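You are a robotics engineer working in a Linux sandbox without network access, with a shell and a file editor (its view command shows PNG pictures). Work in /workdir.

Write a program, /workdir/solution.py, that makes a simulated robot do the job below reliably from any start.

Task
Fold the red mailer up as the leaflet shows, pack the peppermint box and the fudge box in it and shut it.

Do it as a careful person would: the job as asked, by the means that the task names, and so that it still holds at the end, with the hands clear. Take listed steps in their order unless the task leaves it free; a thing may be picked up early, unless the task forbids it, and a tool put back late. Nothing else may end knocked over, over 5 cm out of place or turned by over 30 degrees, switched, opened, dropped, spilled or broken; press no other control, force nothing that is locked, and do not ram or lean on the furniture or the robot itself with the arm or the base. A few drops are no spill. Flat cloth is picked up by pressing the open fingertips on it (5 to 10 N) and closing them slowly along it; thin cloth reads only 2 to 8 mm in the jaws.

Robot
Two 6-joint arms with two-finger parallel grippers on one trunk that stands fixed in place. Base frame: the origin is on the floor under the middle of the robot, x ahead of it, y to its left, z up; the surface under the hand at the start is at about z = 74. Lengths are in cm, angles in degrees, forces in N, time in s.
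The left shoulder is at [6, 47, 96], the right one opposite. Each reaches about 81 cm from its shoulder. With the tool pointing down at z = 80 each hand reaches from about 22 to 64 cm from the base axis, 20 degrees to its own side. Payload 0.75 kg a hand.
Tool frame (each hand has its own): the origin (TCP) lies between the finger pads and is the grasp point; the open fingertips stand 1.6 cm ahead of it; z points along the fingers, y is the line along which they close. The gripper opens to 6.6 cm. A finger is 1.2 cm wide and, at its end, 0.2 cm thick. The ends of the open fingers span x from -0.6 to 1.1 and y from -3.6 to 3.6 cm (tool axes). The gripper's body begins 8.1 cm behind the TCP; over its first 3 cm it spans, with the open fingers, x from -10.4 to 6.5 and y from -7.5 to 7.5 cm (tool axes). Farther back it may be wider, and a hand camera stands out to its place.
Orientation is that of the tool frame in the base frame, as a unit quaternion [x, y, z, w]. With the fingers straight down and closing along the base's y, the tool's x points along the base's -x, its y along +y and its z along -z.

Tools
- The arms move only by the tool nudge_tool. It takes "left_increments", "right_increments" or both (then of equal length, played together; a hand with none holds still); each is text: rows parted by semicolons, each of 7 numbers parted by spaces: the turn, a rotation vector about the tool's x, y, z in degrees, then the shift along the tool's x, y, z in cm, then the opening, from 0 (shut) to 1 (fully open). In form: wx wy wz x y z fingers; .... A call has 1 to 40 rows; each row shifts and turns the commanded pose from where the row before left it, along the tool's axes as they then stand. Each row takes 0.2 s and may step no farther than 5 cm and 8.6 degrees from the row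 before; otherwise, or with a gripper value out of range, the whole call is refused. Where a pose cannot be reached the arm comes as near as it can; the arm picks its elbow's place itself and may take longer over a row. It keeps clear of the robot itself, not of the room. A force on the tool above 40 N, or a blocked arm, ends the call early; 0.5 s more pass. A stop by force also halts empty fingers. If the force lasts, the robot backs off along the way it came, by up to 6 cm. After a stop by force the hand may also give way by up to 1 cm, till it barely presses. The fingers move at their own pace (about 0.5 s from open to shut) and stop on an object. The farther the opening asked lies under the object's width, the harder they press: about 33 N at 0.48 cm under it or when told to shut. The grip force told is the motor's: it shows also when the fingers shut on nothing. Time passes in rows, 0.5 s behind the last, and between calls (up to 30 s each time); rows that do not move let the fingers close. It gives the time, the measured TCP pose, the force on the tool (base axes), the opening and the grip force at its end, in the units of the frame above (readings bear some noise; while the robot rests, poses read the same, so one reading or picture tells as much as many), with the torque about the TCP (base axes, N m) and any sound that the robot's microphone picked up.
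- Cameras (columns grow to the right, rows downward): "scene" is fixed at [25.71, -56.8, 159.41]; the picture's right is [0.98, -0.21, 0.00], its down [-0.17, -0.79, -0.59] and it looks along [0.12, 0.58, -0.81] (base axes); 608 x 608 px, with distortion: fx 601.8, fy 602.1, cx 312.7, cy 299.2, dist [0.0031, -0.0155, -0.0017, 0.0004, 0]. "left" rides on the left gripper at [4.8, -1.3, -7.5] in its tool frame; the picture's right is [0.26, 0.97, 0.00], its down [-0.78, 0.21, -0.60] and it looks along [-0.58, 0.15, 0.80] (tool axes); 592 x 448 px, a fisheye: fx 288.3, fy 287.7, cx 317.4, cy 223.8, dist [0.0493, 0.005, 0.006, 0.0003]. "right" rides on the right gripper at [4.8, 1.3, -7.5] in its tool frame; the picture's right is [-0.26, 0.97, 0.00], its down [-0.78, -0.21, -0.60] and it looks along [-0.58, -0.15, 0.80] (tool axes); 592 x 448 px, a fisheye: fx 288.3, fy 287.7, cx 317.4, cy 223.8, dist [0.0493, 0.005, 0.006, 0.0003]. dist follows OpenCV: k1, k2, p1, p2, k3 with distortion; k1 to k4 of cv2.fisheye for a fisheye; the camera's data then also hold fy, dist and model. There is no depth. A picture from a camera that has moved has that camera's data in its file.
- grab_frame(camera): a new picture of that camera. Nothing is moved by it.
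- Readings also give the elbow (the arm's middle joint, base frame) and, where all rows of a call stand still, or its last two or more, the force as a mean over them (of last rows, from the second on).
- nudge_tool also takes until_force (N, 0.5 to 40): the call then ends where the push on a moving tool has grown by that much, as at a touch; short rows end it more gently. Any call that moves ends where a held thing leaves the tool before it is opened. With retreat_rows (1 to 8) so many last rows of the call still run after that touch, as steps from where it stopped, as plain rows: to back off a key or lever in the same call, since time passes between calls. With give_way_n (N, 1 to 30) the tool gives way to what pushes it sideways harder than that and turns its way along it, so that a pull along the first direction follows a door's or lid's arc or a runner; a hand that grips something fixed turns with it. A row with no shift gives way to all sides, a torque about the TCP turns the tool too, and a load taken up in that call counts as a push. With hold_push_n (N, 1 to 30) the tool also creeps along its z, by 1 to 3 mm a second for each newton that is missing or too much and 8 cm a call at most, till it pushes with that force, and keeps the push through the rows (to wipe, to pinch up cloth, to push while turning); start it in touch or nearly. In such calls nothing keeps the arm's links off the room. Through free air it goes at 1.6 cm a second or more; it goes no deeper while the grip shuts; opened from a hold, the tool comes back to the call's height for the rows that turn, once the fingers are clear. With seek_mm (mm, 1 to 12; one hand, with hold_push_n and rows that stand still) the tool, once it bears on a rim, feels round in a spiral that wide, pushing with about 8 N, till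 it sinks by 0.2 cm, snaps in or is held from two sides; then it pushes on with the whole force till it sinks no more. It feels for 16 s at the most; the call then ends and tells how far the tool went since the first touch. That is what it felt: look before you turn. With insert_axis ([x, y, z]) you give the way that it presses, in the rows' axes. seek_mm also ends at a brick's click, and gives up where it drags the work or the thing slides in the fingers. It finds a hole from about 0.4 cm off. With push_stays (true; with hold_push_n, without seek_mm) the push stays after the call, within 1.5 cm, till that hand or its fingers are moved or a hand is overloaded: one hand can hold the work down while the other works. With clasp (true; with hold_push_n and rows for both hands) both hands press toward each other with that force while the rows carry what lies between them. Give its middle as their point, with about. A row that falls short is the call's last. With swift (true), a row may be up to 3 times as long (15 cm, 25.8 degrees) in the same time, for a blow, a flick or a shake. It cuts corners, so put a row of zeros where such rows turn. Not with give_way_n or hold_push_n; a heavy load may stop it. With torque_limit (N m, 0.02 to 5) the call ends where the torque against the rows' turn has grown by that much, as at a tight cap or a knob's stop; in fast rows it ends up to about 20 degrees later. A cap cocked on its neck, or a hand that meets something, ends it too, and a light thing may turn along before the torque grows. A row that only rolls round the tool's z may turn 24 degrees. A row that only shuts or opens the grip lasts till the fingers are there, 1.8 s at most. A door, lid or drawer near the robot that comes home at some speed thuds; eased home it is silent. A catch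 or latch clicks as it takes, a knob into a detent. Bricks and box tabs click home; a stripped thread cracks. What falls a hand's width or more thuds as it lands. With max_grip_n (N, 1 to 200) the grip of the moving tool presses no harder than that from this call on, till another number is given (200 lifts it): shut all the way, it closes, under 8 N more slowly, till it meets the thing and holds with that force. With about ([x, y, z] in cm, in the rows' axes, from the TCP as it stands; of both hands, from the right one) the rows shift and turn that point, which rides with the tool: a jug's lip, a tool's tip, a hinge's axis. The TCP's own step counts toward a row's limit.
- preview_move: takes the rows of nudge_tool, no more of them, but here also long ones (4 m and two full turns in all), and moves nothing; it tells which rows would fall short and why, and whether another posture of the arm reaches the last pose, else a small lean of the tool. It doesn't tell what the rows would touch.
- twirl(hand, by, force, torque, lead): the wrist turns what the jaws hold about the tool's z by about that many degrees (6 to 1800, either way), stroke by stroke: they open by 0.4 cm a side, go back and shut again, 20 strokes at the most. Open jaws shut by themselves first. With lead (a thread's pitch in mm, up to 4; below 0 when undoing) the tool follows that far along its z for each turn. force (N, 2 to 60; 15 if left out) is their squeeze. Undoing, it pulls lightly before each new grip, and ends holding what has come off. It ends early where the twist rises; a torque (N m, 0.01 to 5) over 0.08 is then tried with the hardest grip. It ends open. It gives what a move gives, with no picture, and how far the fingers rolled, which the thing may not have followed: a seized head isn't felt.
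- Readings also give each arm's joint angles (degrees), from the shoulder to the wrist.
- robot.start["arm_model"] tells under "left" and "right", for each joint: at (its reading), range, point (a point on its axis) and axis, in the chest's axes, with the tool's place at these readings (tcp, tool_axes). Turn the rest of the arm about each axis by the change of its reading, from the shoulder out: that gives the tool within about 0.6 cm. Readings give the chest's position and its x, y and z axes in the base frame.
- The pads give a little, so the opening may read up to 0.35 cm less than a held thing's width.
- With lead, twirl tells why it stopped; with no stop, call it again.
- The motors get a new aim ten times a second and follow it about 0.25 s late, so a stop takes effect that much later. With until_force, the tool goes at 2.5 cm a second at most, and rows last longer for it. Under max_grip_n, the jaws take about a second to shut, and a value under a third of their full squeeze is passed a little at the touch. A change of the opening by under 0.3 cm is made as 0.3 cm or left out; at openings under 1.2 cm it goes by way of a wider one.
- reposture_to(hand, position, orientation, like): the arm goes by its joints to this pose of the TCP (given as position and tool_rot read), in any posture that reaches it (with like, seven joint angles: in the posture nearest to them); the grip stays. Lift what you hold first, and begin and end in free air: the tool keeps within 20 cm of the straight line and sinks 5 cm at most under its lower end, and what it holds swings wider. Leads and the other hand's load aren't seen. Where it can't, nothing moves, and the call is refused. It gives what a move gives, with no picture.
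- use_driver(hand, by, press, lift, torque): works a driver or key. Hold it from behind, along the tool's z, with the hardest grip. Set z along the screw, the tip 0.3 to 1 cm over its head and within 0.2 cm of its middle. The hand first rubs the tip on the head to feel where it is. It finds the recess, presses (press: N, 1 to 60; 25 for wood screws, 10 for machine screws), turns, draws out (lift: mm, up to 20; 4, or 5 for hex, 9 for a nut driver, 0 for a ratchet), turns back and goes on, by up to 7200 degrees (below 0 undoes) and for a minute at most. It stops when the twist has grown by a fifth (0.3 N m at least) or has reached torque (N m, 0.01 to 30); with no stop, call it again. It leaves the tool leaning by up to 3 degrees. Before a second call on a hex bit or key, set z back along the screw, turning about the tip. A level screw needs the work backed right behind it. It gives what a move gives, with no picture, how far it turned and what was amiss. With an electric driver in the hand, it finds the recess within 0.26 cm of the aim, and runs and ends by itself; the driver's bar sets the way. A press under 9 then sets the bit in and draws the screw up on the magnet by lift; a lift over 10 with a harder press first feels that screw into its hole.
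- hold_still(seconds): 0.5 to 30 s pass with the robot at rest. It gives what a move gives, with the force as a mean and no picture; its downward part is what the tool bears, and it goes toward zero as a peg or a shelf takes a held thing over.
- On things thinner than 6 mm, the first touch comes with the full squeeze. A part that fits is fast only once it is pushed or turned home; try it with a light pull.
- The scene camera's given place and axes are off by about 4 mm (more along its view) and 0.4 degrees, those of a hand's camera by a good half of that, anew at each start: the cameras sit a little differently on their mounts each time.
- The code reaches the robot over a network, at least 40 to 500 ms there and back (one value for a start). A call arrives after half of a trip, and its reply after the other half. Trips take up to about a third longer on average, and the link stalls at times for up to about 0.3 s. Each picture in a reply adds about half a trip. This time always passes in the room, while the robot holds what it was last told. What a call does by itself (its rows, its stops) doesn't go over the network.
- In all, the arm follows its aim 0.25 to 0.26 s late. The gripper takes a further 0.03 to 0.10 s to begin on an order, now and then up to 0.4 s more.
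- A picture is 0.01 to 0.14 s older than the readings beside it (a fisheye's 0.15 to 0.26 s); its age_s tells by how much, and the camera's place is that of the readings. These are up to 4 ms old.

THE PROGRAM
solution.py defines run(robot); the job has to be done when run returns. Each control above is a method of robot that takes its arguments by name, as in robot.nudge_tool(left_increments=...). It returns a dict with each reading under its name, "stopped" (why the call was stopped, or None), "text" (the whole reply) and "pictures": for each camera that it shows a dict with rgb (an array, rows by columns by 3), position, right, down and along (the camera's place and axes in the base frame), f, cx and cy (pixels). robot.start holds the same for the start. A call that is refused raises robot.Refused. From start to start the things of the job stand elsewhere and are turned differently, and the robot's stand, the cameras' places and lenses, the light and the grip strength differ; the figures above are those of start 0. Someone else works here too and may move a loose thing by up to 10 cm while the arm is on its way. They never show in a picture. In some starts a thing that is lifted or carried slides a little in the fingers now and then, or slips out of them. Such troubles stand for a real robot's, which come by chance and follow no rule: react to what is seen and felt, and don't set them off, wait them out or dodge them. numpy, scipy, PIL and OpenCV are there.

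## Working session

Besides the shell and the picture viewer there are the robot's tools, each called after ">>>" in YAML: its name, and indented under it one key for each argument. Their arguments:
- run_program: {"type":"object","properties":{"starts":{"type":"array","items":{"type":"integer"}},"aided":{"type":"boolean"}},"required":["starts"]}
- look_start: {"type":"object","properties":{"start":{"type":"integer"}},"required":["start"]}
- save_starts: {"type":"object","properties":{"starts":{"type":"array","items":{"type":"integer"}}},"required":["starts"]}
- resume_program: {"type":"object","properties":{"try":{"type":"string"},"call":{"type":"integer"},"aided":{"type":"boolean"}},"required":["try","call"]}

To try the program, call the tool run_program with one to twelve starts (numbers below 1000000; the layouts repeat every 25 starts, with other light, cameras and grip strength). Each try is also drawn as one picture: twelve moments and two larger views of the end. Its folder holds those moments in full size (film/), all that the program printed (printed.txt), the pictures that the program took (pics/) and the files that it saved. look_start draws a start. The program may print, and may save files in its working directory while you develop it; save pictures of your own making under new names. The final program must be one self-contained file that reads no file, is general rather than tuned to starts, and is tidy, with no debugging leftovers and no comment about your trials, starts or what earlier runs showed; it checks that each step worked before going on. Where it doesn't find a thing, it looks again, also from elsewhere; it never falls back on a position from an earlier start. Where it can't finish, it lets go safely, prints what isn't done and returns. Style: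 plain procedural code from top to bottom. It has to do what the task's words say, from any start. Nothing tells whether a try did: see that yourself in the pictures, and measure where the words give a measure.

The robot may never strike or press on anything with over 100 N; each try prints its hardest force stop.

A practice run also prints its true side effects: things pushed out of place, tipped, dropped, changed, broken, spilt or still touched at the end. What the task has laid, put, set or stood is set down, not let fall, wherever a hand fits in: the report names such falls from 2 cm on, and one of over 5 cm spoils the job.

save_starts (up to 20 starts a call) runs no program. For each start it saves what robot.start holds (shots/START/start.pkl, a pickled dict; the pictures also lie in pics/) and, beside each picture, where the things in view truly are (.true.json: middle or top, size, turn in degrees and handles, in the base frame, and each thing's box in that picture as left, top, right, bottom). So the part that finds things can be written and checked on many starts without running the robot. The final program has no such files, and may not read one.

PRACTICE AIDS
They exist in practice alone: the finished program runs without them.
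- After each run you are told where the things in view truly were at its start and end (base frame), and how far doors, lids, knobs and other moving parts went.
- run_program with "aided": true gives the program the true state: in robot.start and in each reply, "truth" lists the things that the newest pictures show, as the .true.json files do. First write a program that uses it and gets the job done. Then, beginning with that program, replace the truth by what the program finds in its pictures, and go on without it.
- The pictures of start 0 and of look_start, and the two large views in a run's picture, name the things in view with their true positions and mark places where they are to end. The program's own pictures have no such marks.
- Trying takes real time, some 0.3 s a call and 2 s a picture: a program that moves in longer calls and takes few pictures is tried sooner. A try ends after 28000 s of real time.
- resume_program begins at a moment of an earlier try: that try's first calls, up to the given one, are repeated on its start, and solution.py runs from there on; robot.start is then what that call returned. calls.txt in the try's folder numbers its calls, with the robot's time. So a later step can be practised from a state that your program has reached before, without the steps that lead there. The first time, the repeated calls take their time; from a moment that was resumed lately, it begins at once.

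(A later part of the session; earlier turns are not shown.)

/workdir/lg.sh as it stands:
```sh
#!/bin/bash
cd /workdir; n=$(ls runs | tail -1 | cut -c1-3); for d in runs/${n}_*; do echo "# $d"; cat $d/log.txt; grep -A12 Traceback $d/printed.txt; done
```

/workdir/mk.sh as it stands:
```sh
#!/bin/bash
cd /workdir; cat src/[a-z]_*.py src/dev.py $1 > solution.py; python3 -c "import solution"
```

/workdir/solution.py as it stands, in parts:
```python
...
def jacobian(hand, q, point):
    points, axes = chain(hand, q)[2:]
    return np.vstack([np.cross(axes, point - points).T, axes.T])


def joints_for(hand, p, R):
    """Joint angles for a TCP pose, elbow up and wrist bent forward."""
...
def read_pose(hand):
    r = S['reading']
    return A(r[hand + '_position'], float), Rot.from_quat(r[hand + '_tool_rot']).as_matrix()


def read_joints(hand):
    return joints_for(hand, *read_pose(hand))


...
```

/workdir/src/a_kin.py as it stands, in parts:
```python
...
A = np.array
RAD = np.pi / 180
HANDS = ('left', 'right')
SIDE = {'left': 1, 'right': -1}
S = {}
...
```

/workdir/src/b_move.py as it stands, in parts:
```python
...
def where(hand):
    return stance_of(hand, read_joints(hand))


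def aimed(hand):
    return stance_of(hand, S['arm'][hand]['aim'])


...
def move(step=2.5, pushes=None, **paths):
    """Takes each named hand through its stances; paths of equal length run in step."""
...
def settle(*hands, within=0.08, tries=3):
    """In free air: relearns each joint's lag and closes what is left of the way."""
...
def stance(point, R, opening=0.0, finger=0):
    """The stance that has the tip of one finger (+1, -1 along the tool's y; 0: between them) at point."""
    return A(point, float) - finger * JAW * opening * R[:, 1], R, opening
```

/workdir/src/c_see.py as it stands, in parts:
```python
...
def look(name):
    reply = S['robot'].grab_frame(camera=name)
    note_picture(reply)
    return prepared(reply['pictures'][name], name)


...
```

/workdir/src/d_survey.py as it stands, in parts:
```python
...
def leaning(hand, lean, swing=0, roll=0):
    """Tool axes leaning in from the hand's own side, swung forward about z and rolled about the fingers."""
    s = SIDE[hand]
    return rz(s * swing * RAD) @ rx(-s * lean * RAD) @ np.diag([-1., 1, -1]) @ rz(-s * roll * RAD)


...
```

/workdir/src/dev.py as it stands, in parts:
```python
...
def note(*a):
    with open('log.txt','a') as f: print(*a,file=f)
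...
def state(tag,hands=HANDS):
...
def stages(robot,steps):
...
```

>>> run_program:
  starts: [7]
  aided: true

```text
start 7: the program ran to its end; ended at 68 s after 61 calls; force stops 0; side effects: none; picture: runs/008_start7/film.png
truly, at the start (base frame, cm): red mailer middle [35.3, -4.2, 74.1], turned -81.0 degrees; peppermint box middle [45.3, 26.8, 74.8], turned -57.0 degrees; red mailer inside top [35.7, -4.2, 74.3], turned -81.0 degrees; fudge box middle [53.4, -30.3, 74.9], turned 10.0 degrees; red mailer right wall top middle [38.0, -20.5, 74.1], turned to 0.0 degrees (shut 90.0, open 0.0); red mailer right inner wall middle [38.6, -23.9, 74.1], turned to 0.0 degrees (shut 90.0, open 0.0); red mailer right outer wall middle [37.4, -17.1, 74.1], turned to -0.0 degrees (shut 90.0, open 0.0); red mailer right front ear middle [28.7, -17.5, 74.1], turned to -0.0 degrees (shut 90.0, open 0.0); red mailer right back ear middle [45.8, -14.7, 74.1], turned to 0.0 degrees (shut 90.0, open 0.0); red mailer left front ear middle [24.8, 6.2, 74.1], turned to -0.0 degrees (shut 90.0, open 0.0); red mailer left wall top middle [32.6, 12.0, 74.1], turned to 0.0 degrees (shut 90.0, open 0.0); red mailer left outer wall middle [33.2, 8.6, 74.1], turned to -0.0 degrees (shut 90.0, open 0.0); red mailer left inner wall middle [32.0, 15.4, 74.1], turned to 0.0 degrees (shut 90.0, open 0.0); red mailer front wall middle [26.6, -5.7, 74.1], turned to 0.0 degrees (shut 90.0, open 0.0); red mailer left back ear middle [41.9, 9.0, 74.1], turned to 0.0 degrees (shut 90.0, open 0.0); red mailer back wall middle [44.0, -2.8, 74.1], turned to -0.0 degrees (shut 90.0, open 0.0)
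truly, at the end (base frame, cm): red mailer middle [35.3, -4.2, 74.1], turned -81.0 degrees; peppermint box middle [45.3, 26.8, 74.8], turned -57.0 degrees; red mailer inside top [35.7, -4.2, 74.3], turned -81.0 degrees; fudge box middle [53.4, -30.3, 74.9], turned 10.0 degrees; red mailer right wall top middle [38.0, -20.5, 74.1], turned to 0.0 degrees (shut 90.0, open 0.0); red mailer left wall top middle [32.6, 12.0, 74.1], turned to 0.0 degrees (shut 90.0, open 0.0); red mailer right inner wall middle [38.6, -23.9, 74.1], turned to 0.0 degrees (shut 90.0, open 0.0); red mailer left inner wall middle [32.0, 15.4, 74.1], turned to 0.0 degrees (shut 90.0, open 0.0); red mailer left outer wall middle [33.2, 8.6, 74.1], turned to -0.0 degrees (shut 90.0, open 0.0); red mailer right outer wall middle [37.4, -17.1, 74.1], turned to -0.0 degrees (shut 90.0, open 0.0); red mailer left back ear middle [41.9, 9.0, 74.1], turned to 0.0 degrees (shut 90.0, open 0.0); red mailer right back ear middle [45.8, -14.7, 74.1], turned to 0.0 degrees (shut 90.0, open 0.0); red mailer right front ear middle [28.7, -17.5, 74.1], turned to -0.0 degrees (shut 90.0, open 0.0); red mailer left front ear middle [24.8, 6.2, 74.1], turned to -0.0 degrees (shut 90.0, open 0.0); red mailer left lid wing middle [50.7, 9.5, 74.1], turned to 0.0 degrees (shut 90.0, open 0.0); red mailer right lid wing middle [54.3, -12.3, 74.1], turned to 0.0 degrees (shut 90.0, open 0.0)
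truly, parts that move: red mailer right wall top turns from 90 (shut) to 0 (open) degrees: 0 at the start, 0 to 0 on the way, 0 at the end; red mailer right inner wall turns from 90 (shut) to 0 (open) degrees: 0 at the start, 0 to 0 on the way, 0 at the end; red mailer right outer wall turns from 90 (shut) to 0 (open) degrees: -0 at the start, -0 to -0 on the way, -0 at the end; red mailer right front ear turns from 90 (shut) to 0 (open) degrees: -0 at the start, -0 to -0 on the way, -0 at the end; red mailer right back ear turns from 90 (shut) to 0 (open) degrees: 0 at the start, 0 to 0 on the way, 0 at the end; red mailer left front ear turns from 90 (shut) to 0 (open) degrees: -0 at the start, -0 to -0 on the way, -0 at the end; red mailer left wall top turns from 90 (shut) to 0 (open) degrees: 0 at the start, 0 to 0 on the way, 0 at the end; red mailer left outer wall turns from 90 (shut) to 0 (open) degrees: -0 at the start, -0 to -0 on the way, -0 at the end
```

```bash
cd /workdir; ./lg.sh
```

```text
# runs/008_start7
find 0.8434106 [35.   -3.5   0.16]
survey M(0.2,-0.7,0.1,y0,t0) |l 2.1,12.9,22.0 e0.0,0.0,0.0 f6 |r -1.9,-13.1,21.8 e0.1,-0.2,-0.2 f8 
left True 210 [47.63 15.42 87.05 11.09 66.6  44.07]
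right True 194 [40.46  6.82 99.47 12.27 64.66 36.65]
survey M(0.2,-0.7,0.1,y0,t0) |l 7.8,11.8,12.0 e-0.1,-0.0,0.0 f7 |r 4.1,-11.7,12.1 e-0.0,0.2,0.1 f6 
left True 114 [43.28 22.87 98.77 15.78 36.1  97.13]
right True 130 [ 38.06  17.67 107.32  20.43  34.01  88.3 ]
survey M(0.2,-0.7,0.1,y0,t0) |l 0.1,13.8,8.7 e-0.0,0.0,-0.3 f8 |r -4.1,-13.9,8.8 e0.0,-0.0,-0.2 f14 
left True 91 [ 46.24  22.95 104.8   24.04  42.85 110.11]
right True 86 [ 37.63  15.34 117.2   27.56  41.24  97.73]
survey M(0.2,-0.7,0.1,y0,t0) |l 4.5,17.8,8.0 e-0.3,0.1,-0.0 f15 |r -1.0,-17.7,8.0 e-0.1,0.1,0.0 f13 
left True 200 [ 26.29  31.   104.64  55.43  59.3   -4.88]
right True 191 [ 17.97  27.98 110.38  52.48  62.24 -11.77]
survey M(0.2,-0.7,0.1,y0,t0) |l 11.4,15.8,9.3 e-0.1,0.0,-0.7 f8 |r 6.4,-15.7,9.7 e-0.1,0.1,-0.3 f7 
left True 148 [34.12 29.94 91.04 22.04 50.24 -4.  ]
right True 165 [29.64 25.83 97.35 23.42 49.35 -9.22]
survey M(0.2,-0.7,0.1,y0,t0) |l 1.6,9.9,11.1 e0.1,0.0,0.1 f17 |r -1.5,-10.0,11.0 e0.1,-0.1,-0.0 f14 
left True 117 [ 57.51  25.93  92.96  -9.91  48.12 122.94]
right True 120 [ 51.88  16.83 108.18  -9.18  41.18 117.87]
survey M(0.2,-0.7,0.1,y0,t0) |l 3.3,13.8,13.9 e0.1,0.0,-0.1 f16 |r -1.1,-13.9,14.0 e0.1,-0.1,-0.0 f13 
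left True 151 [33.38 26.41 95.32 45.38 64.11 61.08]
right True 162 [ 25.4   21.01 104.26  44.42  66.04  52.17]
calibrated 0.2939561810468886 [35.18 -4.07  9.44] [(array([ 0.4 , -0.04, -0.05, -2.03,  1.13,  1.88]), array([0.14, 0.15, 0.1 ]), array([0.16, 0.77, 0.39, 0.05, 0.28, 0.37]), array([-0.2 , -1.36, -0.65, -0.5 , -0.28, -0.01])), (array([ 0.31, -0.3 , -0.22, -0.16,  0.57, -0.58]), array([0.01, 0.22, 0.01]), array([0.16, 0.77, 0.57, 0.02, 0.58, 0.06]), array([-0.15, -1.35, -0.77, -0.07, -0.27, -0.08]))]
== survey done, call 23, t=28 M(0.1,-0.1,0.1,y-0,t0) |l 2.9,14.9,13.7 e0.2,-0.0,0.0 f12 |r -1.4,-13.1,14.4 e0.2,-0.1,0.1 f11 
a M(0.1,-0.1,0.1,y-0,t0) |l 0.0,25.8,6.3 e0.0,-0.2,0.3 f14 |r -0.1,-25.8,5.9 e-0.1,0.2,-0.1 f7 
 s2 M(0.1,-0.1,0.1,y-0,t0) |l 0.0,26.0,6.0 e0.0,0.0,0.0 f7 |r 0.0,-26.0,6.0 e0.0,0.0,0.0 f13 
a M(0.1,-0.1,0.1,y-0,t0) |l -0.4,26.1,2.9 e-0.4,0.1,-0.1 f12 |r -0.3,-25.7,3.1 e-0.3,0.3,0.1 f11 
 s3 M(0.1,-0.1,0.1,y-0,t0) |l 0.0,25.9,3.0 e0.0,-0.1,0.0 f6 |r -0.1,-25.9,3.1 e-0.1,0.1,0.1 f15 
a M(0.1,-0.1,0.1,y-0,t0) |l 0.0,25.0,3.0 e0.0,-0.0,0.0 f12 |r -0.0,-25.0,3.2 e-0.0,-0.0,0.2 f9 
 s3 M(0.1,-0.1,0.1,y-0,t0) |l -0.0,25.0,3.0 e-0.0,-0.0,0.0 f13 |r 0.1,-25.1,3.0 e0.1,-0.1,-0.0 f7 
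a M(0.1,-0.1,0.1,y-0,t0) |l -0.1,24.4,3.1 e-0.1,-0.1,0.1 f12 |r 0.1,-24.5,3.1 e0.1,0.0,0.1 f6 
 s2 M(0.1,-0.1,0.1,y-0,t0) |l 0.0,24.5,3.0 e0.0,0.0,-0.0 f14 |r -0.0,-24.5,3.1 e-0.0,0.0,0.1 f7 
a M(0.1,-0.1,0.1,y-0,t0) |l -0.0,24.6,3.5 e-0.0,0.1,0.0 f16 |r -0.1,-24.6,3.3 e-0.1,-0.1,-0.2 f11 
 s3 M(0.1,-0.1,0.1,y-0,t0) |l 0.0,24.6,3.5 e0.0,0.1,-0.0 f12 |r 0.1,-24.5,3.5 e0.1,0.0,0.0 f6 
a M(0.1,-0.1,0.1,y-0,t0) |l 0.0,24.3,4.0 e0.0,0.0,-0.0 f10 |r -0.2,-24.4,3.8 e-0.2,-0.1,-0.2 f13 
 s3 M(0.1,-0.1,0.1,y-0,t0) |l 0.2,24.1,4.1 e0.2,-0.2,0.1 f14 |r -0.1,-24.3,3.9 e-0.1,-0.0,-0.1 f3 
a M(0.1,-0.1,0.1,y-0,t0) |l -0.2,22.2,3.9 e-0.2,0.2,-0.1 f12 |r -0.2,-22.1,4.0 e-0.2,-0.1,-0.0 f13 
 s3 M(0.1,-0.1,0.1,y-0,t0) |l 0.2,22.1,4.0 e0.2,0.1,0.0 f12 |r 0.1,-21.9,4.0 e0.1,0.1,0.0 f12 
a M(0.1,-0.1,0.1,y-0,t0) |l 0.1,22.1,2.1 e0.1,0.1,0.1 f12 |r -0.0,-21.9,2.0 e-0.0,0.1,0.0 f13 
 s3 M(0.1,-0.1,0.1,y-0,t0) |l 0.0,21.9,2.0 e0.0,-0.1,0.0 f12 |r 0.0,-22.1,2.0 e0.0,-0.1,0.0 f11 
a M(0.1,-0.1,0.1,y-0,t0) |l -0.1,15.2,1.8 e-0.1,0.2,-0.2 f14 |r -0.1,-15.3,1.9 e-0.1,-0.3,-0.1 f14 
 s2 M(0.1,-0.1,0.1,y-0,t0) |l 0.0,15.0,2.0 e0.0,-0.0,-0.0 f7 |r 0.1,-15.0,2.0 e0.1,-0.0,-0.0 f7 
a M(0.1,-0.1,0.1,y-0,t0) |l -0.0,16.9,1.9 e-0.0,-0.1,-0.1 f16 |r 0.2,-17.0,2.0 e0.2,0.0,0.0 f16 
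 s3 M(0.1,-0.1,0.1,y-0,t0) |l 0.1,17.0,2.0 e0.1,-0.0,-0.0 f7 |r 0.0,-16.9,2.0 e0.0,0.1,0.0 f5 
== test done, call 61, t=68 M(0.1,-0.1,0.1,y-0,t0) |l 0.0,17.0,1.9 e0.0,-0.0,-0.1 f6 |r -0.0,-17.0,2.0 e-0.0,0.0,-0.0 f4 
```

```bash
cd /workdir
cat > exp.py <<'E'
def test():
    RL=leaning('left',30); RR=leaning('right',40,-10)
    L=lambda v,z: stance([0,v,z],RL,0.5,1)
    move(left=L(23.7,1.2),right=stance([0,2,1.5],RR)); look('scene'); settle(*HANDS); state('over')
    move(left=L(23.7,0),right=stance([0,2,0.3],RR),pushes={'left':[0,0,-2],'right':[0,0,-5]},step=0.4); state('down')
    move(right=stance([0,2,0.3],RR),pushes={'right':[0,0,-15]}); state('hold')
    move(left=L(23.0,0.0),pushes={'left':[0,-5,0]},step=0.2); state('press')
    for a in (5,10,15,20,30,40):
        move(left=L(16.13+6.9*np.cos(a*RAD),6.9*np.sin(a*RAD)),pushes={'left':[0,-4*np.cos(a*RAD),-4*np.sin(a*RAD)]},step=0.3); state(f'arc{a}')
    look('left');look('scene')
    move(left=L(25,5),pushes={'left':[0,0,0]},step=0.5); state('rel')
    move(left=[L(25,1),L(20,1)],step=1); state('under')
    for v,z in ((17,2),(14,3),(12,4),(10,4),(12,4),(14,4),(17,3),(20,2)):
        move(left=L(v,z),step=1); state(f'v{v}')
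        if v==10: look('scene')
    for i in range(2):
        S['reading'].update(S['robot'].hold_still(seconds=10)); state('wait')
def run(robot): stages(robot,[survey,test])
E
./mk.sh exp.py
```

```text
(no output)
```

>>> resume_program:
  try: "008_start7"
  call: 23
  aided: true

```text
start 7: the program ran to its end; ended at 88 s after 30 calls; force stops 1, the hardest at 40 N; side effects: post box is still touched; picture: runs/009_start7/film.png
truly, at the start (base frame, cm): red mailer middle [35.3, -4.2, 74.1], turned -81.0 degrees; peppermint box middle [45.3, 26.8, 74.8], turned -57.0 degrees; red mailer inside top [35.7, -4.2, 74.3], turned -81.0 degrees; fudge box middle [53.4, -30.3, 74.9], turned 10.0 degrees; red mailer right wall top middle [38.0, -20.5, 74.1], turned to 0.0 degrees (shut 90.0, open 0.0); red mailer right inner wall middle [38.6, -23.9, 74.1], turned to 0.0 degrees (shut 90.0, open 0.0); red mailer right outer wall middle [37.4, -17.1, 74.1], turned to -0.0 degrees (shut 90.0, open 0.0); red mailer right front ear middle [28.7, -17.5, 74.1], turned to -0.0 degrees (shut 90.0, open 0.0); red mailer right back ear middle [45.8, -14.7, 74.1], turned to 0.0 degrees (shut 90.0, open 0.0); red mailer left front ear middle [24.8, 6.2, 74.1], turned to -0.0 degrees (shut 90.0, open 0.0); red mailer left wall top middle [32.6, 12.0, 74.1], turned to 0.0 degrees (shut 90.0, open 0.0); red mailer left outer wall middle [33.2, 8.6, 74.1], turned to -0.0 degrees (shut 90.0, open 0.0); red mailer left inner wall middle [32.0, 15.4, 74.1], turned to 0.0 degrees (shut 90.0, open 0.0); red mailer front wall middle [26.6, -5.7, 74.1], turned to 0.0 degrees (shut 90.0, open 0.0); red mailer left back ear middle [41.9, 9.0, 74.1],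 turned to 0.0 degrees (shut 90.0, open 0.0); red mailer back wall middle [44.0, -2.8, 74.1], turned to -0.0 degrees (shut 90.0, open 0.0)
truly, at the end (base frame, cm): red mailer middle [35.3, -4.4, 74.1], turned -81.0 degrees; peppermint box middle [45.3, 26.8, 74.8], turned -57.0 degrees; red mailer inside top [35.7, -4.4, 74.3], turned -81.0 degrees; fudge box middle [53.4, -30.3, 74.9], turned 10.0 degrees; red mailer left inner wall middle [32.1, 15.2, 74.2], turned to 0.7 degrees (shut 90.0, open 0.0); red mailer left wall top middle [32.6, 11.8, 74.2], turned to 0.5 degrees (shut 90.0, open 0.0); red mailer left outer wall middle [33.2, 8.4, 74.2], turned to 0.2 degrees (shut 90.0, open 0.0); red mailer back wall middle [44.0, -3.0, 74.1], turned to 0.0 degrees (shut 90.0, open 0.0); red mailer front wall middle [26.6, -5.8, 74.2], turned to 0.2 degrees (shut 90.0, open 0.0); red mailer left back ear middle [41.9, 8.8, 74.2], turned to 0.1 degrees (shut 90.0, open 0.0); red mailer left front ear middle [24.8, 6.0, 74.2], turned to 0.0 degrees (shut 90.0, open 0.0); red mailer right outer wall middle [37.4, -17.3, 74.2], turned to 0.1 degrees (shut 90.0, open 0.0); red mailer right back ear middle [45.8, -14.9, 74.2], turned to 0.0 degrees (shut 90.0, open 0.0); red mailer right front ear middle [28.7, -17.7, 74.2], turned to 0.1 degrees (shut 90.0, open 0.0); red mailer lid middle [52.5, -1.6, 74.2], turned to -0.0 degrees (shut 90.0, open 0.0); red mailer right wall top middle [37.9, -20.7, 74.2], turned to -0.0 degrees (shut 90.0, open 0.0)
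truly, parts that move: red mailer right wall top turns from 90 (shut) to 0 (open) degrees: 0 at the start, 0 to 0 on the way, -0 at the end; red mailer right inner wall turns from 90 (shut) to 0 (open) degrees: 0 at the start, 0 to 0 on the way, 0 at the end; red mailer right outer wall turns from 90 (shut) to 0 (open) degrees: -0 at the start, -0 to 0.1 on the way, 0.1 at the end; red mailer right front ear turns from 90 (shut) to 0 (open) degrees: -0 at the start, -0 to 0.1 on the way, 0.1 at the end; red mailer right back ear turns from 90 (shut) to 0 (open) degrees: 0 at the start, 0 to 0 on the way, 0 at the end; red mailer left front ear turns from 90 (shut) to 0 (open) degrees: -0 at the start, -0 to -0 on the way, 0 at the end; red mailer left wall top turns from 90 (shut) to 0 (open) degrees: 0 at the start, 0 to 3.6 on the way, 0.5 at the end; red mailer left outer wall turns from 90 (shut) to 0 (open) degrees: -0 at the start, -0 to 2.7 on the way, 0.2 at the end
```

```bash
cd /workdir; ./lg.sh
```

```text
# runs/009_start7
over M(0.1,-0.1,0.1,y-0,t0) |l -0.2,22.2,2.1 e-0.2,-0.1,0.1 f5 |r 0.2,1.9,1.5 e0.2,-0.1,-0.0 f8 
stop stopped in row 3 (left hand): the force on the tool passed its limit at 40 N (the readings are from after the stop); the commanded pose is now the measured one
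down M(0.1,-0.1,0.1,y-0,t0) |l -0.3,22.5,1.0 e0.0,0.0,0.0 f5 |r 0.1,2.0,0.5 e0.0,0.0,0.0 f2 
hold M(0.1,-0.2,0.1,y-0,t0) |l -0.3,22.5,1.0 e-0.0,0.0,0.0 f3 |r 0.1,1.8,0.5 e0.1,-0.2,0.2 f26 
press M(0.1,-0.2,0.1,y-0,t0) |l -0.1,21.5,1.0 e-0.1,-0.1,0.2 f27 |r 0.1,1.8,0.5 e0.1,-0.2,0.2 f27 
arc5 M(0.1,-0.3,0.1,y-0,t0) lo=1 |l -0.1,21.4,1.3 e-0.1,-0.1,-0.1 f14 |r 0.1,1.7,0.5 e0.1,-0.3,0.2 f27 
arc10 M(0.1,-0.3,0.1,y-0,t0) li=2 lo=2 lt=2 |l -0.1,21.4,1.9 e-0.1,-0.1,-0.1 f9 |r 0.1,1.7,0.5 e0.1,-0.3,0.2 f27 
arc15 M(0.1,-0.3,0.1,y-0,t0) li=3 lo=3 lt=4 |l -0.2,21.4,2.5 e-0.2,-0.0,-0.1 f9 |r 0.1,1.7,0.5 e0.1,-0.3,0.2 f27 
arc20 M(0.1,-0.3,0.1,y-0,t0) |l -0.3,21.0,3.1 e-0.3,-0.2,-0.0 f8 |r 0.1,1.7,0.5 e0.1,-0.3,0.2 f27 
arc30 M(0.1,-0.3,0.1,y-0,t0) |l -0.3,20.5,4.1 e-0.3,-0.1,-0.2 f8 |r 0.1,1.7,0.5 e0.1,-0.3,0.2 f28 
arc40 M(0.1,-0.3,0.1,y-0,t0) |l -0.3,20.0,4.9 e-0.3,0.0,-0.3 f7 |r 0.1,1.7,0.5 e0.1,-0.3,0.2 f26 
rel M(0.1,-0.3,0.1,y-0,t0) |l -0.1,23.6,5.7 e-0.1,0.0,-0.1 f14 |r 0.1,1.7,0.5 e0.1,-0.3,0.2 f27 
under M(0.1,-0.3,0.1,y-0,t0) |l 0.1,18.9,1.6 e0.1,0.3,-0.3 f13 |r 0.1,1.7,0.5 e0.1,-0.3,0.2 f26 
v17 M(0.1,-0.3,0.1,y-0,t0) |l -0.0,15.9,2.5 e-0.0,0.3,-0.4 f13 |r 0.1,1.7,0.5 e0.1,-0.3,0.2 f27 
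v14 M(0.1,-0.3,0.1,y-0,t0) |l 0.0,12.9,3.4 e0.0,0.4,-0.4 f14 |r 0.1,1.7,0.5 e0.1,-0.3,0.2 f28 
v12 M(0.1,-0.3,0.1,y-0,t0) |l 0.0,11.0,4.3 e0.0,0.5,-0.5 f15 |r 0.1,1.7,0.5 e0.1,-0.3,0.2 f27 
v10 M(0.1,-0.3,0.1,y-0,t0) |l 0.0,8.9,4.3 e0.0,0.4,-0.6 f13 |r 0.1,1.7,0.5 e0.1,-0.3,0.2 f27 
v12 M(0.1,-0.3,0.1,y-0,t0) |l -0.0,10.7,4.3 e-0.0,0.1,-0.5 f18 |r 0.1,1.7,0.5 e0.1,-0.3,0.2 f27 
v14 M(0.1,-0.3,0.1,y-0,t0) |l -0.0,12.7,4.4 e-0.0,0.1,-0.4 f17 |r 0.1,1.7,0.5 e0.1,-0.3,0.2 f26 
v17 M(0.1,-0.3,0.1,y-0,t0) |l 0.0,15.7,3.5 e0.0,0.1,-0.3 f15 |r 0.1,1.7,0.5 e0.1,-0.3,0.2 f27 
v20 M(0.1,-0.3,0.1,y-0,t0) |l 0.0,18.8,2.5 e0.0,0.2,-0.3 f15 |r 0.1,1.7,0.5 e0.1,-0.3,0.2 f26 
wait M(0.1,-0.3,0.1,y-0,t0) |l 0.1,18.9,2.6 e0.1,0.3,-0.2 f10 |r 0.1,1.7,0.5 e0.1,-0.3,0.2 f27 
wait M(0.1,-0.3,0.1,y-0,t0) |l 0.1,18.9,2.8 e0.1,0.3,-0.1 f7 |r 0.1,1.7,0.5 e0.1,-0.3,0.2 f27 
== test done, call 53, t=88 M(0.1,-0.3,0.1,y-0,t0) |l 0.1,18.9,2.8 e0.1,0.3,-0.0 f6 |r 0.1,1.7,0.5 e0.1,-0.3,0.2 f27 
```

```bash
cd /workdir; cat > exp.py <<'E'
def test():
    RL=leaning('left',20); RR=leaning('right',40,-10)
    L=lambda v,z: stance([0,v,z],RL,0.5,1)
    move(left=L(23.6,1.5),right=stance([0,2,1.8],RR)); look('scene')
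    move(left=L(23.6,0.6),right=stance([0,2,1.0],RR),step=0.3); state('over')
    move(left=L(23.6,0.0),right=stance([0,2,0.3],RR),step=0.1); state('down')
    move(right=stance([0,2,0.1],RR),pushes={'right':[0,0,-15]},step=0.05); state('hold')
    move(left=L(23.0,0.0),pushes={'left':[0,-3,0]},step=0.15); state('press')
    move(left=L(22.9,0.0),pushes={'left':[0,-10,0]},step=0.03); state('press')
    for aa in ((5,10,15,20,25),(30,35,40,45),(50,55,60)):
        a=aa[-1]
        move(left=[L(16.0+6.8*np.cos(a*RAD),6.8*np.sin(a*RAD)) for a in aa],step=0.7); state(f'arc{a}')
    look('left');look('scene')
    move(left=L(23,7),pushes={'left':[0,0,0]},step=0.5); state('rel')
    move(left=[L(25,1),L(20,1)],step=1); state('under')
    for v,z in ((17,2),(14,3),(12,4),(10,4),(12,4),(14,4),(17,3),(20,2)):
        move(left=L(v,z),step=1); state(f'v{v}',['left'])
        if v==10: look('scene')
    for i in range(2):
        S['reading'].update(S['robot'].hold_still(seconds=10)); state('wait',[])
def run(robot): stages(robot,[survey,test])
E
./mk.sh exp.py
```

```text
(no output)
```

>>> resume_program:
  try: "008_start7"
  call: 23
  aided: true

```text
start 7: the program ran to its end; ended at 85 s after 26 calls; force stops 1, the hardest at 49 N; side effects: post box is still touched; picture: runs/010_start7/film.png
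truly, at the start (base frame, cm): red mailer middle [35.3, -4.2, 74.1], turned -81.0 degrees; peppermint box middle [45.3, 26.8, 74.8], turned -57.0 degrees; red mailer inside top [35.7, -4.2, 74.3], turned -81.0 degrees; fudge box middle [53.4, -30.3, 74.9], turned 10.0 degrees; red mailer right wall top middle [38.0, -20.5, 74.1], turned to 0.0 degrees (shut 90.0, open 0.0); red mailer right inner wall middle [38.6, -23.9, 74.1], turned to 0.0 degrees (shut 90.0, open 0.0); red mailer right outer wall middle [37.4, -17.1, 74.1], turned to -0.0 degrees (shut 90.0, open 0.0); red mailer right front ear middle [28.7, -17.5, 74.1], turned to -0.0 degrees (shut 90.0, open 0.0); red mailer right back ear middle [45.8, -14.7, 74.1], turned to 0.0 degrees (shut 90.0, open 0.0); red mailer left front ear middle [24.8, 6.2, 74.1], turned to -0.0 degrees (shut 90.0, open 0.0); red mailer left wall top middle [32.6, 12.0, 74.1], turned to 0.0 degrees (shut 90.0, open 0.0); red mailer left outer wall middle [33.2, 8.6, 74.1], turned to -0.0 degrees (shut 90.0, open 0.0); red mailer left inner wall middle [32.0, 15.4, 74.1], turned to 0.0 degrees (shut 90.0, open 0.0); red mailer front wall middle [26.6, -5.7, 74.1], turned to 0.0 degrees (shut 90.0, open 0.0); red mailer left back ear middle [41.9, 9.0, 74.1], turned to 0.0 degrees (shut 90.0, open 0.0); red mailer back wall middle [44.0, -2.8, 74.1], turned to -0.0 degrees (shut 90.0, open 0.0)
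truly, at the end (base frame, cm): red mailer middle [35.6, -4.3, 74.1], turned -81.0 degrees; peppermint box middle [45.3, 26.8, 74.8], turned -57.0 degrees; red mailer inside top [35.9, -4.3, 74.3], turned -81.0 degrees; fudge box middle [53.4, -30.3, 74.9], turned 10.0 degrees; red mailer left inner wall middle [32.4, 15.3, 74.2], turned to -0.6 degrees (shut 90.0, open 0.0); red mailer left wall top middle [32.9, 12.0, 74.2], turned to -0.5 degrees (shut 90.0, open 0.0); red mailer left outer wall middle [33.5, 8.5, 74.2], turned to 0.6 degrees (shut 90.0, open 0.0); red mailer back wall middle [44.3, -2.9, 74.1], turned to -0.0 degrees (shut 90.0, open 0.0); red mailer front wall middle [26.9, -5.7, 74.2], turned to 0.4 degrees (shut 90.0, open 0.0); red mailer left front ear middle [25.1, 6.1, 74.2], turned to 0.0 degrees (shut 90.0, open 0.0); red mailer left back ear middle [42.2, 8.9, 74.2], turned to 0.0 degrees (shut 90.0, open 0.0); red mailer right outer wall middle [37.6, -17.2, 74.2], turned to 0.0 degrees (shut 90.0, open 0.0); red mailer right back ear middle [46.0, -14.8, 74.2], turned to 0.1 degrees (shut 90.0, open 0.0); red mailer right front ear middle [28.9, -17.5, 74.2], turned to 0.1 degrees (shut 90.0, open 0.0); red mailer lid middle [52.8, -1.6, 74.1], turned to 0.0 degrees (shut 90.0, open 0.0); red mailer right wall top middle [38.2, -20.6, 74.2], turned to -0.0 degrees (shut 90.0, open 0.0)
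truly, parts that move: red mailer right wall top turns from 90 (shut) to 0 (open) degrees: 0 at the start, 0 to 0 on the way, -0 at the end; red mailer right inner wall turns from 90 (shut) to 0 (open) degrees: 0 at the start, 0 to 0 on the way, 0 at the end; red mailer right outer wall turns from 90 (shut) to 0 (open) degrees: -0 at the start, -0 to 0.1 on the way, 0 at the end; red mailer right front ear turns from 90 (shut) to 0 (open) degrees: -0 at the start, -0 to 0.1 on the way, 0.1 at the end; red mailer right back ear turns from 90 (shut) to 0 (open) degrees: 0 at the start, 0 to 0.1 on the way, 0.1 at the end; red mailer left front ear turns from 90 (shut) to 0 (open) degrees: -0 at the start, -0 to -0 on the way, 0 at the end; red mailer left wall top turns from 90 (shut) to 0 (open) degrees: 0 at the start, -0.5 to 0 on the way, -0.5 at the end; red mailer left outer wall turns from 90 (shut) to 0 (open) degrees: -0 at the start, -0 to 0.8 on the way, 0.6 at the end
```

```bash
cd /workdir; ./lg.sh
```

```text
# runs/010_start7
over M(0.1,-0.1,0.1,y-0,t0) |l -0.3,22.0,1.2 e-0.3,-0.1,0.0 f6 |r 0.2,2.1,0.8 e0.2,0.1,-0.2 f16 
down M(0.1,-0.0,0.1,y-0,t0) |l -0.1,21.9,0.8 e-0.1,-0.2,0.2 f8 |r 0.3,2.2,0.5 e0.3,0.2,0.2 f14 
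hold M(0.2,-0.1,0.1,y-0,t0) |l -0.1,21.9,0.7 e-0.1,-0.2,0.2 f7 |r 0.4,2.2,0.5 e0.4,0.2,0.4 f37 
press M(0.2,-0.1,0.1,y-0,t0) |l -0.1,21.6,0.7 e-0.1,0.1,0.2 f30 |r 0.4,2.2,0.5 e0.4,0.2,0.4 f38 
stop stopped in row 4 (right hand): the force on the tool passed its limit at 49 N (the readings are from after the stop); the commanded pose is now the measured one
press M(0.3,-0.3,0.1,y-0,t0) |l 0.1,21.4,0.8 e0.0,0.0,0.0 f4 |r 0.4,2.1,0.6 e0.0,0.0,0.0 f2 
arc25 M(0.4,-0.3,0.1,y-0,t0) |l -0.1,20.7,3.4 e-0.1,0.1,-0.1 f10 |r 0.5,2.2,0.6 e0.1,0.0,-0.0 f4 
arc45 M(0.4,-0.3,0.1,y-0,t0) |l -0.1,19.3,5.3 e-0.1,0.1,-0.1 f11 |r 0.5,2.2,0.6 e0.1,0.0,-0.0 f3 
arc60 M(0.4,-0.3,0.1,y-0,t0) |l -0.1,18.0,6.4 e-0.1,0.2,-0.0 f11 |r 0.5,2.2,0.6 e0.0,0.0,-0.0 f4 
rel M(0.4,-0.3,0.1,y-0,t0) |l -0.1,21.5,7.6 e-0.1,0.0,0.0 f15 |r 0.5,2.2,0.6 e0.0,0.0,0.0 f3 
under M(0.4,-0.3,0.1,y-0,t0) |l -0.1,18.6,1.6 e-0.1,0.1,-0.0 f14 |r 0.5,2.2,0.6 e0.0,0.0,0.0 f4 
v17 M(0.4,-0.3,0.1,y-0,t0) |l -0.1,15.5,2.4 e-0.1,0.1,-0.2 f14 
v14 M(0.4,-0.3,0.1,y-0,t0) |l -0.1,12.6,3.4 e-0.1,0.2,-0.2 f16 
v12 M(0.4,-0.3,0.1,y-0,t0) |l -0.1,10.6,4.3 e-0.1,0.2,-0.3 f15 
v10 M(0.4,-0.3,0.1,y-0,t0) |l -0.1,8.6,4.3 e-0.1,0.2,-0.3 f16 
v12 M(0.4,-0.3,0.1,y-0,t0) |l -0.1,10.6,4.2 e-0.1,0.2,-0.4 f18 
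v14 M(0.4,-0.3,0.1,y-0,t0) |l -0.1,12.5,4.2 e-0.1,0.1,-0.3 f17 
v17 M(0.4,-0.3,0.1,y-0,t0) |l -0.2,15.5,3.4 e-0.2,0.0,-0.2 f17 
v20 M(0.4,-0.3,0.1,y-0,t0) |l -0.1,18.5,2.5 e-0.1,0.0,-0.1 f16 
wait M(0.4,-0.3,0.1,y-0,t0) 
wait M(0.4,-0.3,0.1,y-0,t0) 
== test done, call 49, t=85 M(0.4,-0.3,0.1,y-0,t0) |l -0.1,18.6,2.7 e-0.1,0.2,0.2 f7 |r 0.5,2.2,0.6 e0.0,0.0,0.0 f0 
```

```bash
cd /workdir; cat > exp.py <<'E'
def test():
    data=[]; rng=np.random.default_rng(1)
    def rec(c): data.append(dict(c=c,r={k:v for k,v in S['reading'].items() if k not in('pictures','truth','text')},arm=pickle.loads(pickle.dumps(S['arm']))))
    for u,v,lean,swing,roll in ((0,28,20,0,0),(-3,26,45,-25,0),(5,26,30,60,40),(12,20,10,0,90)):
        P=lambda h,z: stance([u,SIDE[h]*v,z],leaning(h,lean,swing,roll))
        move(**{h:[P(h,6),P(h,1.5)] for h in HANDS},pushes={h:[0,0,0] for h in HANDS}); rec(0)
        move(**{h:P(h,0.8) for h in HANDS},step=0.3); rec(0)
        move(**{h:P(h,0.1) for h in HANDS},step=0.1); rec(1)
        for f in ([0,0,-3],[0,0,-6],[0,0,-9],[2,0,-9],[0,2,-9],[-2,0,-9],[0,-2,-9],[0,0,-4]):
            ok=move(**{h:P(h,0.1) for h in HANDS},pushes={h:f for h in HANDS}); rec(1+ok)
            note(f,[(S['axes'].T@A(S['reading'][h+'_wrist_force']),where(h)[0]-aimed(h)[0]) for h in HANDS])
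        move(**{h:P(h,6) for h in HANDS},pushes={h:[0,0,0] for h in HANDS}); rec(0)
    pickle.dump(data,open('press.pkl','wb'))
def run(robot): stages(robot,[survey,test])
E
./mk.sh exp.py
```

```text
(no output)
```

>>> resume_program:
  try: "008_start7"
  call: 23

```text
start 7: the program ran to its end; ended at 118 s after 51 calls; force stops 6, the hardest at 63 N; side effects: none; picture: runs/011_start7/film.png
truly, at the start (base frame, cm): red mailer middle [35.3, -4.2, 74.1], turned -81.0 degrees; peppermint box middle [45.3, 26.8, 74.8], turned -57.0 degrees; red mailer inside top [35.7, -4.2, 74.3], turned -81.0 degrees; fudge box middle [53.4, -30.3, 74.9], turned 10.0 degrees; red mailer right wall top middle [38.0, -20.5, 74.1], turned to 0.0 degrees (shut 90.0, open 0.0); red mailer right inner wall middle [38.6, -23.9, 74.1], turned to 0.0 degrees (shut 90.0, open 0.0); red mailer right outer wall middle [37.4, -17.1, 74.1], turned to -0.0 degrees (shut 90.0, open 0.0); red mailer right front ear middle [28.7, -17.5, 74.1], turned to -0.0 degrees (shut 90.0, open 0.0); red mailer right back ear middle [45.8, -14.7, 74.1], turned to 0.0 degrees (shut 90.0, open 0.0); red mailer left front ear middle [24.8, 6.2, 74.1], turned to -0.0 degrees (shut 90.0, open 0.0); red mailer left wall top middle [32.6, 12.0, 74.1], turned to 0.0 degrees (shut 90.0, open 0.0); red mailer left outer wall middle [33.2, 8.6, 74.1], turned to -0.0 degrees (shut 90.0, open 0.0); red mailer left inner wall middle [32.0, 15.4, 74.1], turned to 0.0 degrees (shut 90.0, open 0.0); red mailer front wall middle [26.6, -5.7, 74.1], turned to 0.0 degrees (shut 90.0, open 0.0); red mailer left back ear middle [41.9, 9.0, 74.1], turned to 0.0 degrees (shut 90.0, open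 0.0); red mailer back wall middle [44.0, -2.8, 74.1], turned to -0.0 degrees (shut 90.0, open 0.0)
truly, at the end (base frame, cm): red mailer middle [35.3, -4.2, 74.1], turned -81.0 degrees; peppermint box middle [45.3, 26.8, 74.8], turned -57.0 degrees; red mailer inside top [35.7, -4.2, 74.3], turned -81.0 degrees; fudge box middle [53.4, -30.3, 74.9], turned 10.0 degrees; red mailer left back ear middle [41.9, 9.0, 74.1], turned to 0.0 degrees (shut 90.0, open 0.0); red mailer right back ear middle [45.8, -14.7, 74.1], turned to 0.0 degrees (shut 90.0, open 0.0); red mailer left lid wing middle [50.7, 9.5, 74.1], turned to 0.0 degrees (shut 90.0, open 0.0); red mailer right lid wing middle [54.3, -12.3, 74.1], turned to 0.0 degrees (shut 90.0, open 0.0); red mailer right inner wall middle [38.6, -23.9, 74.1], turned to 0.0 degrees (shut 90.0, open 0.0); red mailer left inner wall middle [32.0, 15.4, 74.1], turned to 0.0 degrees (shut 90.0, open 0.0); red mailer right wall top middle [38.0, -20.5, 74.1], turned to 0.0 degrees (shut 90.0, open 0.0); red mailer left wall top middle [32.6, 12.0, 74.1], turned to 0.0 degrees (shut 90.0, open 0.0); red mailer right outer wall middle [37.4, -17.1, 74.1], turned to -0.0 degrees (shut 90.0, open 0.0); red mailer left outer wall middle [33.2, 8.6, 74.1], turned to -0.0 degrees (shut 90.0, open 0.0); red mailer back wall middle [44.0, -2.8, 74.1], turned to -0.0 degrees (shut 90.0, open 0.0); red mailer lid middle [52.5, -1.4, 74.1], turned to -0.0 degrees (shut 90.0, open 0.0)
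truly, parts that move: red mailer right wall top turns from 90 (shut) to 0 (open) degrees: 0 at the start, 0 to 0 on the way, 0 at the end; red mailer right inner wall turns from 90 (shut) to 0 (open) degrees: 0 at the start, 0 to 0 on the way, 0 at the end; red mailer right outer wall turns from 90 (shut) to 0 (open) degrees: -0 at the start, -0 to -0 on the way, -0 at the end; red mailer right front ear turns from 90 (shut) to 0 (open) degrees: -0 at the start, -0 to -0 on the way, -0 at the end; red mailer right back ear turns from 90 (shut) to 0 (open) degrees: 0 at the start, 0 to 0 on the way, 0 at the end; red mailer left front ear turns from 90 (shut) to 0 (open) degrees: -0 at the start, -0 to -0 on the way, -0 at the end; red mailer left wall top turns from 90 (shut) to 0 (open) degrees: 0 at the start, 0 to 0 on the way, 0 at the end; red mailer left outer wall turns from 90 (shut) to 0 (open) degrees: -0 at the start, -0 to -0 on the way, -0 at the end
```

```bash
cd /workdir; ./lg.sh | sed 's/array//g' | head -18; cat > t.py <<'E'
from solution import *
S['shoulder']={h:A([6,47.*SIDE[h],96]) for h in HANDS}
D=pickle.load(open(sorted(glob.glob('runs/*/press.pkl'))[-1],'rb'))
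for h in HANDS:
  X=[];Y=[]
  for i,d in enumerate(D):
    S['reading']=d['r']; q=read_joints(h); e=(joints_for(h,*d['arm'][h]['sent'])-q)/RAD; p=read_pose(h)[0]
    J=jacobian(h,q,p); J[:3]/=100; tau=J.T@np.r_[d['r'][h+'_wrist_force'],d['r'][h+'_ft_torque']]
    X.append(e);Y.append(tau)
    if h=='left' and 12<=i<24: print(d['c'],e,tau,d['r'][h+'_ft_torque'])
  X,Y=A(X),A(Y)
  for j in range(6):
    k=np.polyfit(X[:,j],Y[:,j],1); print(h,j,k,np.std(Y[:,j]-np.polyval(k,X[:,j])).round(2),np.std(Y[:,j]).round(2))
E
python3 t.py
```

```text
# runs/011_start7
[0, 0, -3] [(([-5.43,  6.38, 10.1 ]), ([-0.03, -0.25, -0.01])), (([-13.25,  -3.47,  23.7 ]), ([-0.29,  0.19,  0.2 ]))]
[0, 0, -6] [(([-3.16,  4.17, 11.7 ]), ([-0.02, -0.26, -0.01])), (([-19.14,  -2.29,  28.4 ]), ([-0.28,  0.18,  0.17]))]
[0, 0, -9] [(([-2.37,  2.83, 16.  ]), ([-0.01, -0.27, -0.02])), (([-14.96,  -3.39,  37.1 ]), ([-0.27,  0.18,  0.16]))]
stop stopped in row 1 (right hand): the force on the tool passed its limit at 40 N (the readings are from after the stop); the commanded pose is now the measured one
[2, 0, -9] [(([0.29, 3.6 , 8.9 ]), ([0., 0., 0.])), (([-4.47, -0.07,  1.7 ]), ([0., 0., 0.]))]
[0, 2, -9] [(([  3.7 , -13.69,   0.9 ]), ([-0.09,  0.05,  0.01])), (([ 0.87, -3.9 , 38.1 ]), ([-0.22,  0.16,  0.19]))]
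[-2, 0, -9] [(([ 3.5 , -7.58,  0.2 ]), ([-0.13,  0.17,  0.02])), (([ 4.87,  0.61, 38.6 ]), ([-0.24,  0.14,  0.18]))]
[0, -2, -9] [(([ 5.18, -2.38,  3.7 ]), ([-0.15,  0.16,  0.04])), (([-3.83,  5.6 , 36.8 ]), ([-0.23,  0.11,  0.17]))]
[0, 0, -4] [(([ 3.96, -4.82, -1.9 ]), ([-0.15,  0.2 ,  0.04])), (([-7.33,  0.41, 29.7 ]), ([-0.24,  0.12,  0.18]))]
[0, 0, -3] [(([-10.05,   7.25,  18.9 ]), ([0.3 , 0.01, 0.06])), (([-10.44,  -3.64,  22.8 ]), ([ 0.3 , -0.29,  0.22]))]
[0, 0, -6] [(([-7.14,  7.07, 24.7 ]), ([0.32, 0.01, 0.05])), (([-13.02,  -1.48,  30.7 ]), ([ 0.32, -0.29,  0.21]))]
stop stopped in row 1 (right hand): the force on the tool passed its limit at 40 N (the readings are from after the stop); the commanded pose is now the measured one
[0, 0, -9] [(([0.66, 3.34, 4.8 ]), ([0., 0., 0.])), (([-0.2 , -0.58,  4.9 ]), ([0., 0., 0.]))]
[2, 0, -9] [(([ 3.55,  0.02, 27.8 ]), ([0.34, 0.  , 0.04])), (([ 4.34, -6.2 , 35.9 ]), ([ 0.33, -0.3 ,  0.19]))]
[0, 2, -9] [(([ 3.44, -4.32, 25.7 ]), ([0.32, 0.03, 0.03])), (([10.53, -9.86, 34.1 ]), ([ 0.31, -0.28,  0.21]))]
[-2, 0, -9] [(([10.57, -5.31, 23.2 ]), ([0.31, 0.02, 0.04])), (([15.24, -4.66, 33.5 ]), ([ 0.29, -0.29,  0.21]))]
[0, -2, -9] [(([ 5.7 ,  4.42, 25.4 ]), ([ 0.31, -0.01,  0.05])), (([ 0.95,  0.25, 36.4 ]), ([ 0.3 , -0.31,  0.2 ]))]
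0 [-0.03  0.54 -0.62 -0.46 -0.37  0.67] [ 1.45 -0.56  2.84 -0.89  1.88 -0.03] [-0.3, 0.23, -0.2]
0 [ 0.01  0.46 -0.51 -0.62 -0.41  0.49] [ 1.14 -0.68  2.72 -0.9   1.69 -0.05] [-0.27, 0.19, -0.2]
1 [-0.03  0.98 -0.48  0.21 -0.02 -0.2 ] [ 0.28 -2.    2.57 -0.91  1.56 -0.03] [0.1, 0.11, -0.17]
2 [-0.02  1.39 -0.32 -0.01 -0.74 -0.17] [ 1.36 -3.18  3.53 -0.9   2.91  0.13] [0.04, 0.09, 0.09]
2 [ 0.    1.8  -0.17 -0.3  -1.45 -0.19] [ 0.86 -5.42  1.92 -0.44  4.16  0.1 ] [-0.64, 0.48, -0.19]
1 [0. 0. 0. 0. 0. 0.] [-0.92 -1.12  0.15  0.   -0.02  0.12] [0.26, 0.01, 0.1]
2 [-0.06  2.08  0.6  -0.34 -1.98 -0.01] [-0.59 -8.94 -3.83  1.18  4.23  0.04] [-0.75, 0.65, -0.41]
2 [ 0.13  2.34  1.04 -1.42 -1.95 -0.17] [-0.14 -9.02 -4.84  1.78  4.07  0.11] [-0.67, 0.31, -0.01]
2 [ 0.75  2.44  1.09 -1.68 -1.17 -0.21] [-1.91 -9.66 -7.47  2.35  2.52 -0.02] [-0.2, 0.07, -0.05]
2 [ 0.56  2.17  0.6  -0.71 -1.2  -0.3 ] [-2.23 -8.26 -3.53  1.11  2.97  0.03] [-0.62, 0.4, -0.21]
2 [ 0.33  1.56  0.53 -0.7  -0.38 -0.24] [-1.52 -6.78 -3.77  1.23  1.66  0.09] [0.25, -0.01, 0.08]
0 [ 0.1  -1.41  0.15 -0.6   0.51  0.89] [-0.93  1.54 -2.43  0.71 -2.18  0.02] [0.25, -0.27, 0.24]
left 0 [-0.17 -0.11] 0.91 0.94
left 1 [-2.67 -0.9 ] 2.15 3.36
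left 2 [-4.26  0.09] 2.57 3.62
left 3 [0.   0.15] 0.62 0.62
left 4 [-0.71  0.35] 1.62 1.86
left 5 [0.   0.01] 0.07 0.08
right 0 [-3.24  0.1 ] 0.88 1.47
right 1 [-3.38 -2.47] 3.59 5.35
right 2 [-3.51 -0.91] 4.58 5.01
right 3 [-0.97  0.02] 0.61 0.95
right 4 [-2.    0.44] 1.29 2.12
right 5 [-0.08  0.02] 0.08 0.09
```

```bash
cd /workdir; cat > t.py <<'E'
from solution import *
S['shoulder']={h:A([6,47.*SIDE[h],96]) for h in HANDS}
D=pickle.load(open(sorted(glob.glob('runs/*/press.pkl'))[-1],'rb'))
for h in HANDS:
  X=[];Y=[];prev=None
  for i,d in enumerate(D):
    S['reading']=d['r']; q=read_joints(h); e=(joints_for(h,*d['arm'][h]['sent'])-q)/RAD; p=read_pose(h)[0]
    J=jacobian(h,q,p); J[:3]/=100; tau=J.T@np.r_[d['r'][h+'_wrist_force'],d['r'][h+'_ft_torque']]
    if d['c']==2 and np.abs(prev[0]).sum()>0.01 and d['r'][h+'_wrist_force'][2]>12: X.append(e-prev[0]);Y.append(tau-prev[1])
    prev=e,tau
  X,Y=A(X),A(Y)
  print(h,len(X),'k',(X*Y).sum(0)/(X*X).sum(0),'res',(Y-X*(X*Y).sum(0)/(X*X).sum(0)).std(0),Y.std(0))
E
python3 t.py; ./lg.sh | sed 's/array//g' | grep stop | cut -c1-90
```

```text
left 9 k [-2.2  -3.67 -6.24 -0.69 -1.82 -0.02] res [0.58 0.69 1.31 0.32 0.31 0.08] [0.79 1.59 2.02 0.52 0.98 0.09]
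right 17 k [-3.34 -4.33 -8.23 -1.01 -1.77  0.1 ] res [0.69 1.18 1.79 0.22 0.99 0.1 ] [1.45 2.34 2.82 0.79 1.47 0.1 ]
stop stopped in row 1 (right hand): the force on the tool passed its limit at 40 N (the re
stop stopped in row 1 (right hand): the force on the tool passed its limit at 40 N (the re
stop ['left hand out of reach, approached as far as the arm can']
stop ['left hand out of reach, approached as far as the arm can']
stop stopped in row 1 (right hand): the force on the tool passed its limit at 40 N (the re
stop ['left hand out of reach, approached as far as the arm can']
stop ['left hand out of reach, approached as far as the arm can']
stop stopped in row 2 (right hand): the force on the tool passed its limit at 46 N (the re
stop ['left hand out of reach, approached as far as the arm can']
stop ['left hand out of reach, approached as far as the arm can']
stop ['left hand out of reach, approached as far as the arm can']
stop ['left hand out of reach, approached as far as the arm can']
stop stopped in row 2 (right hand): the force on the tool passed its limit at 63 N (the re
stop ['left hand out of reach, approached as far as the arm can']
stop ['left hand out of reach, approached as far as the arm can']
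stop stopped in row 1 (right hand): the force on the tool passed its limit at 40 N (the re
```

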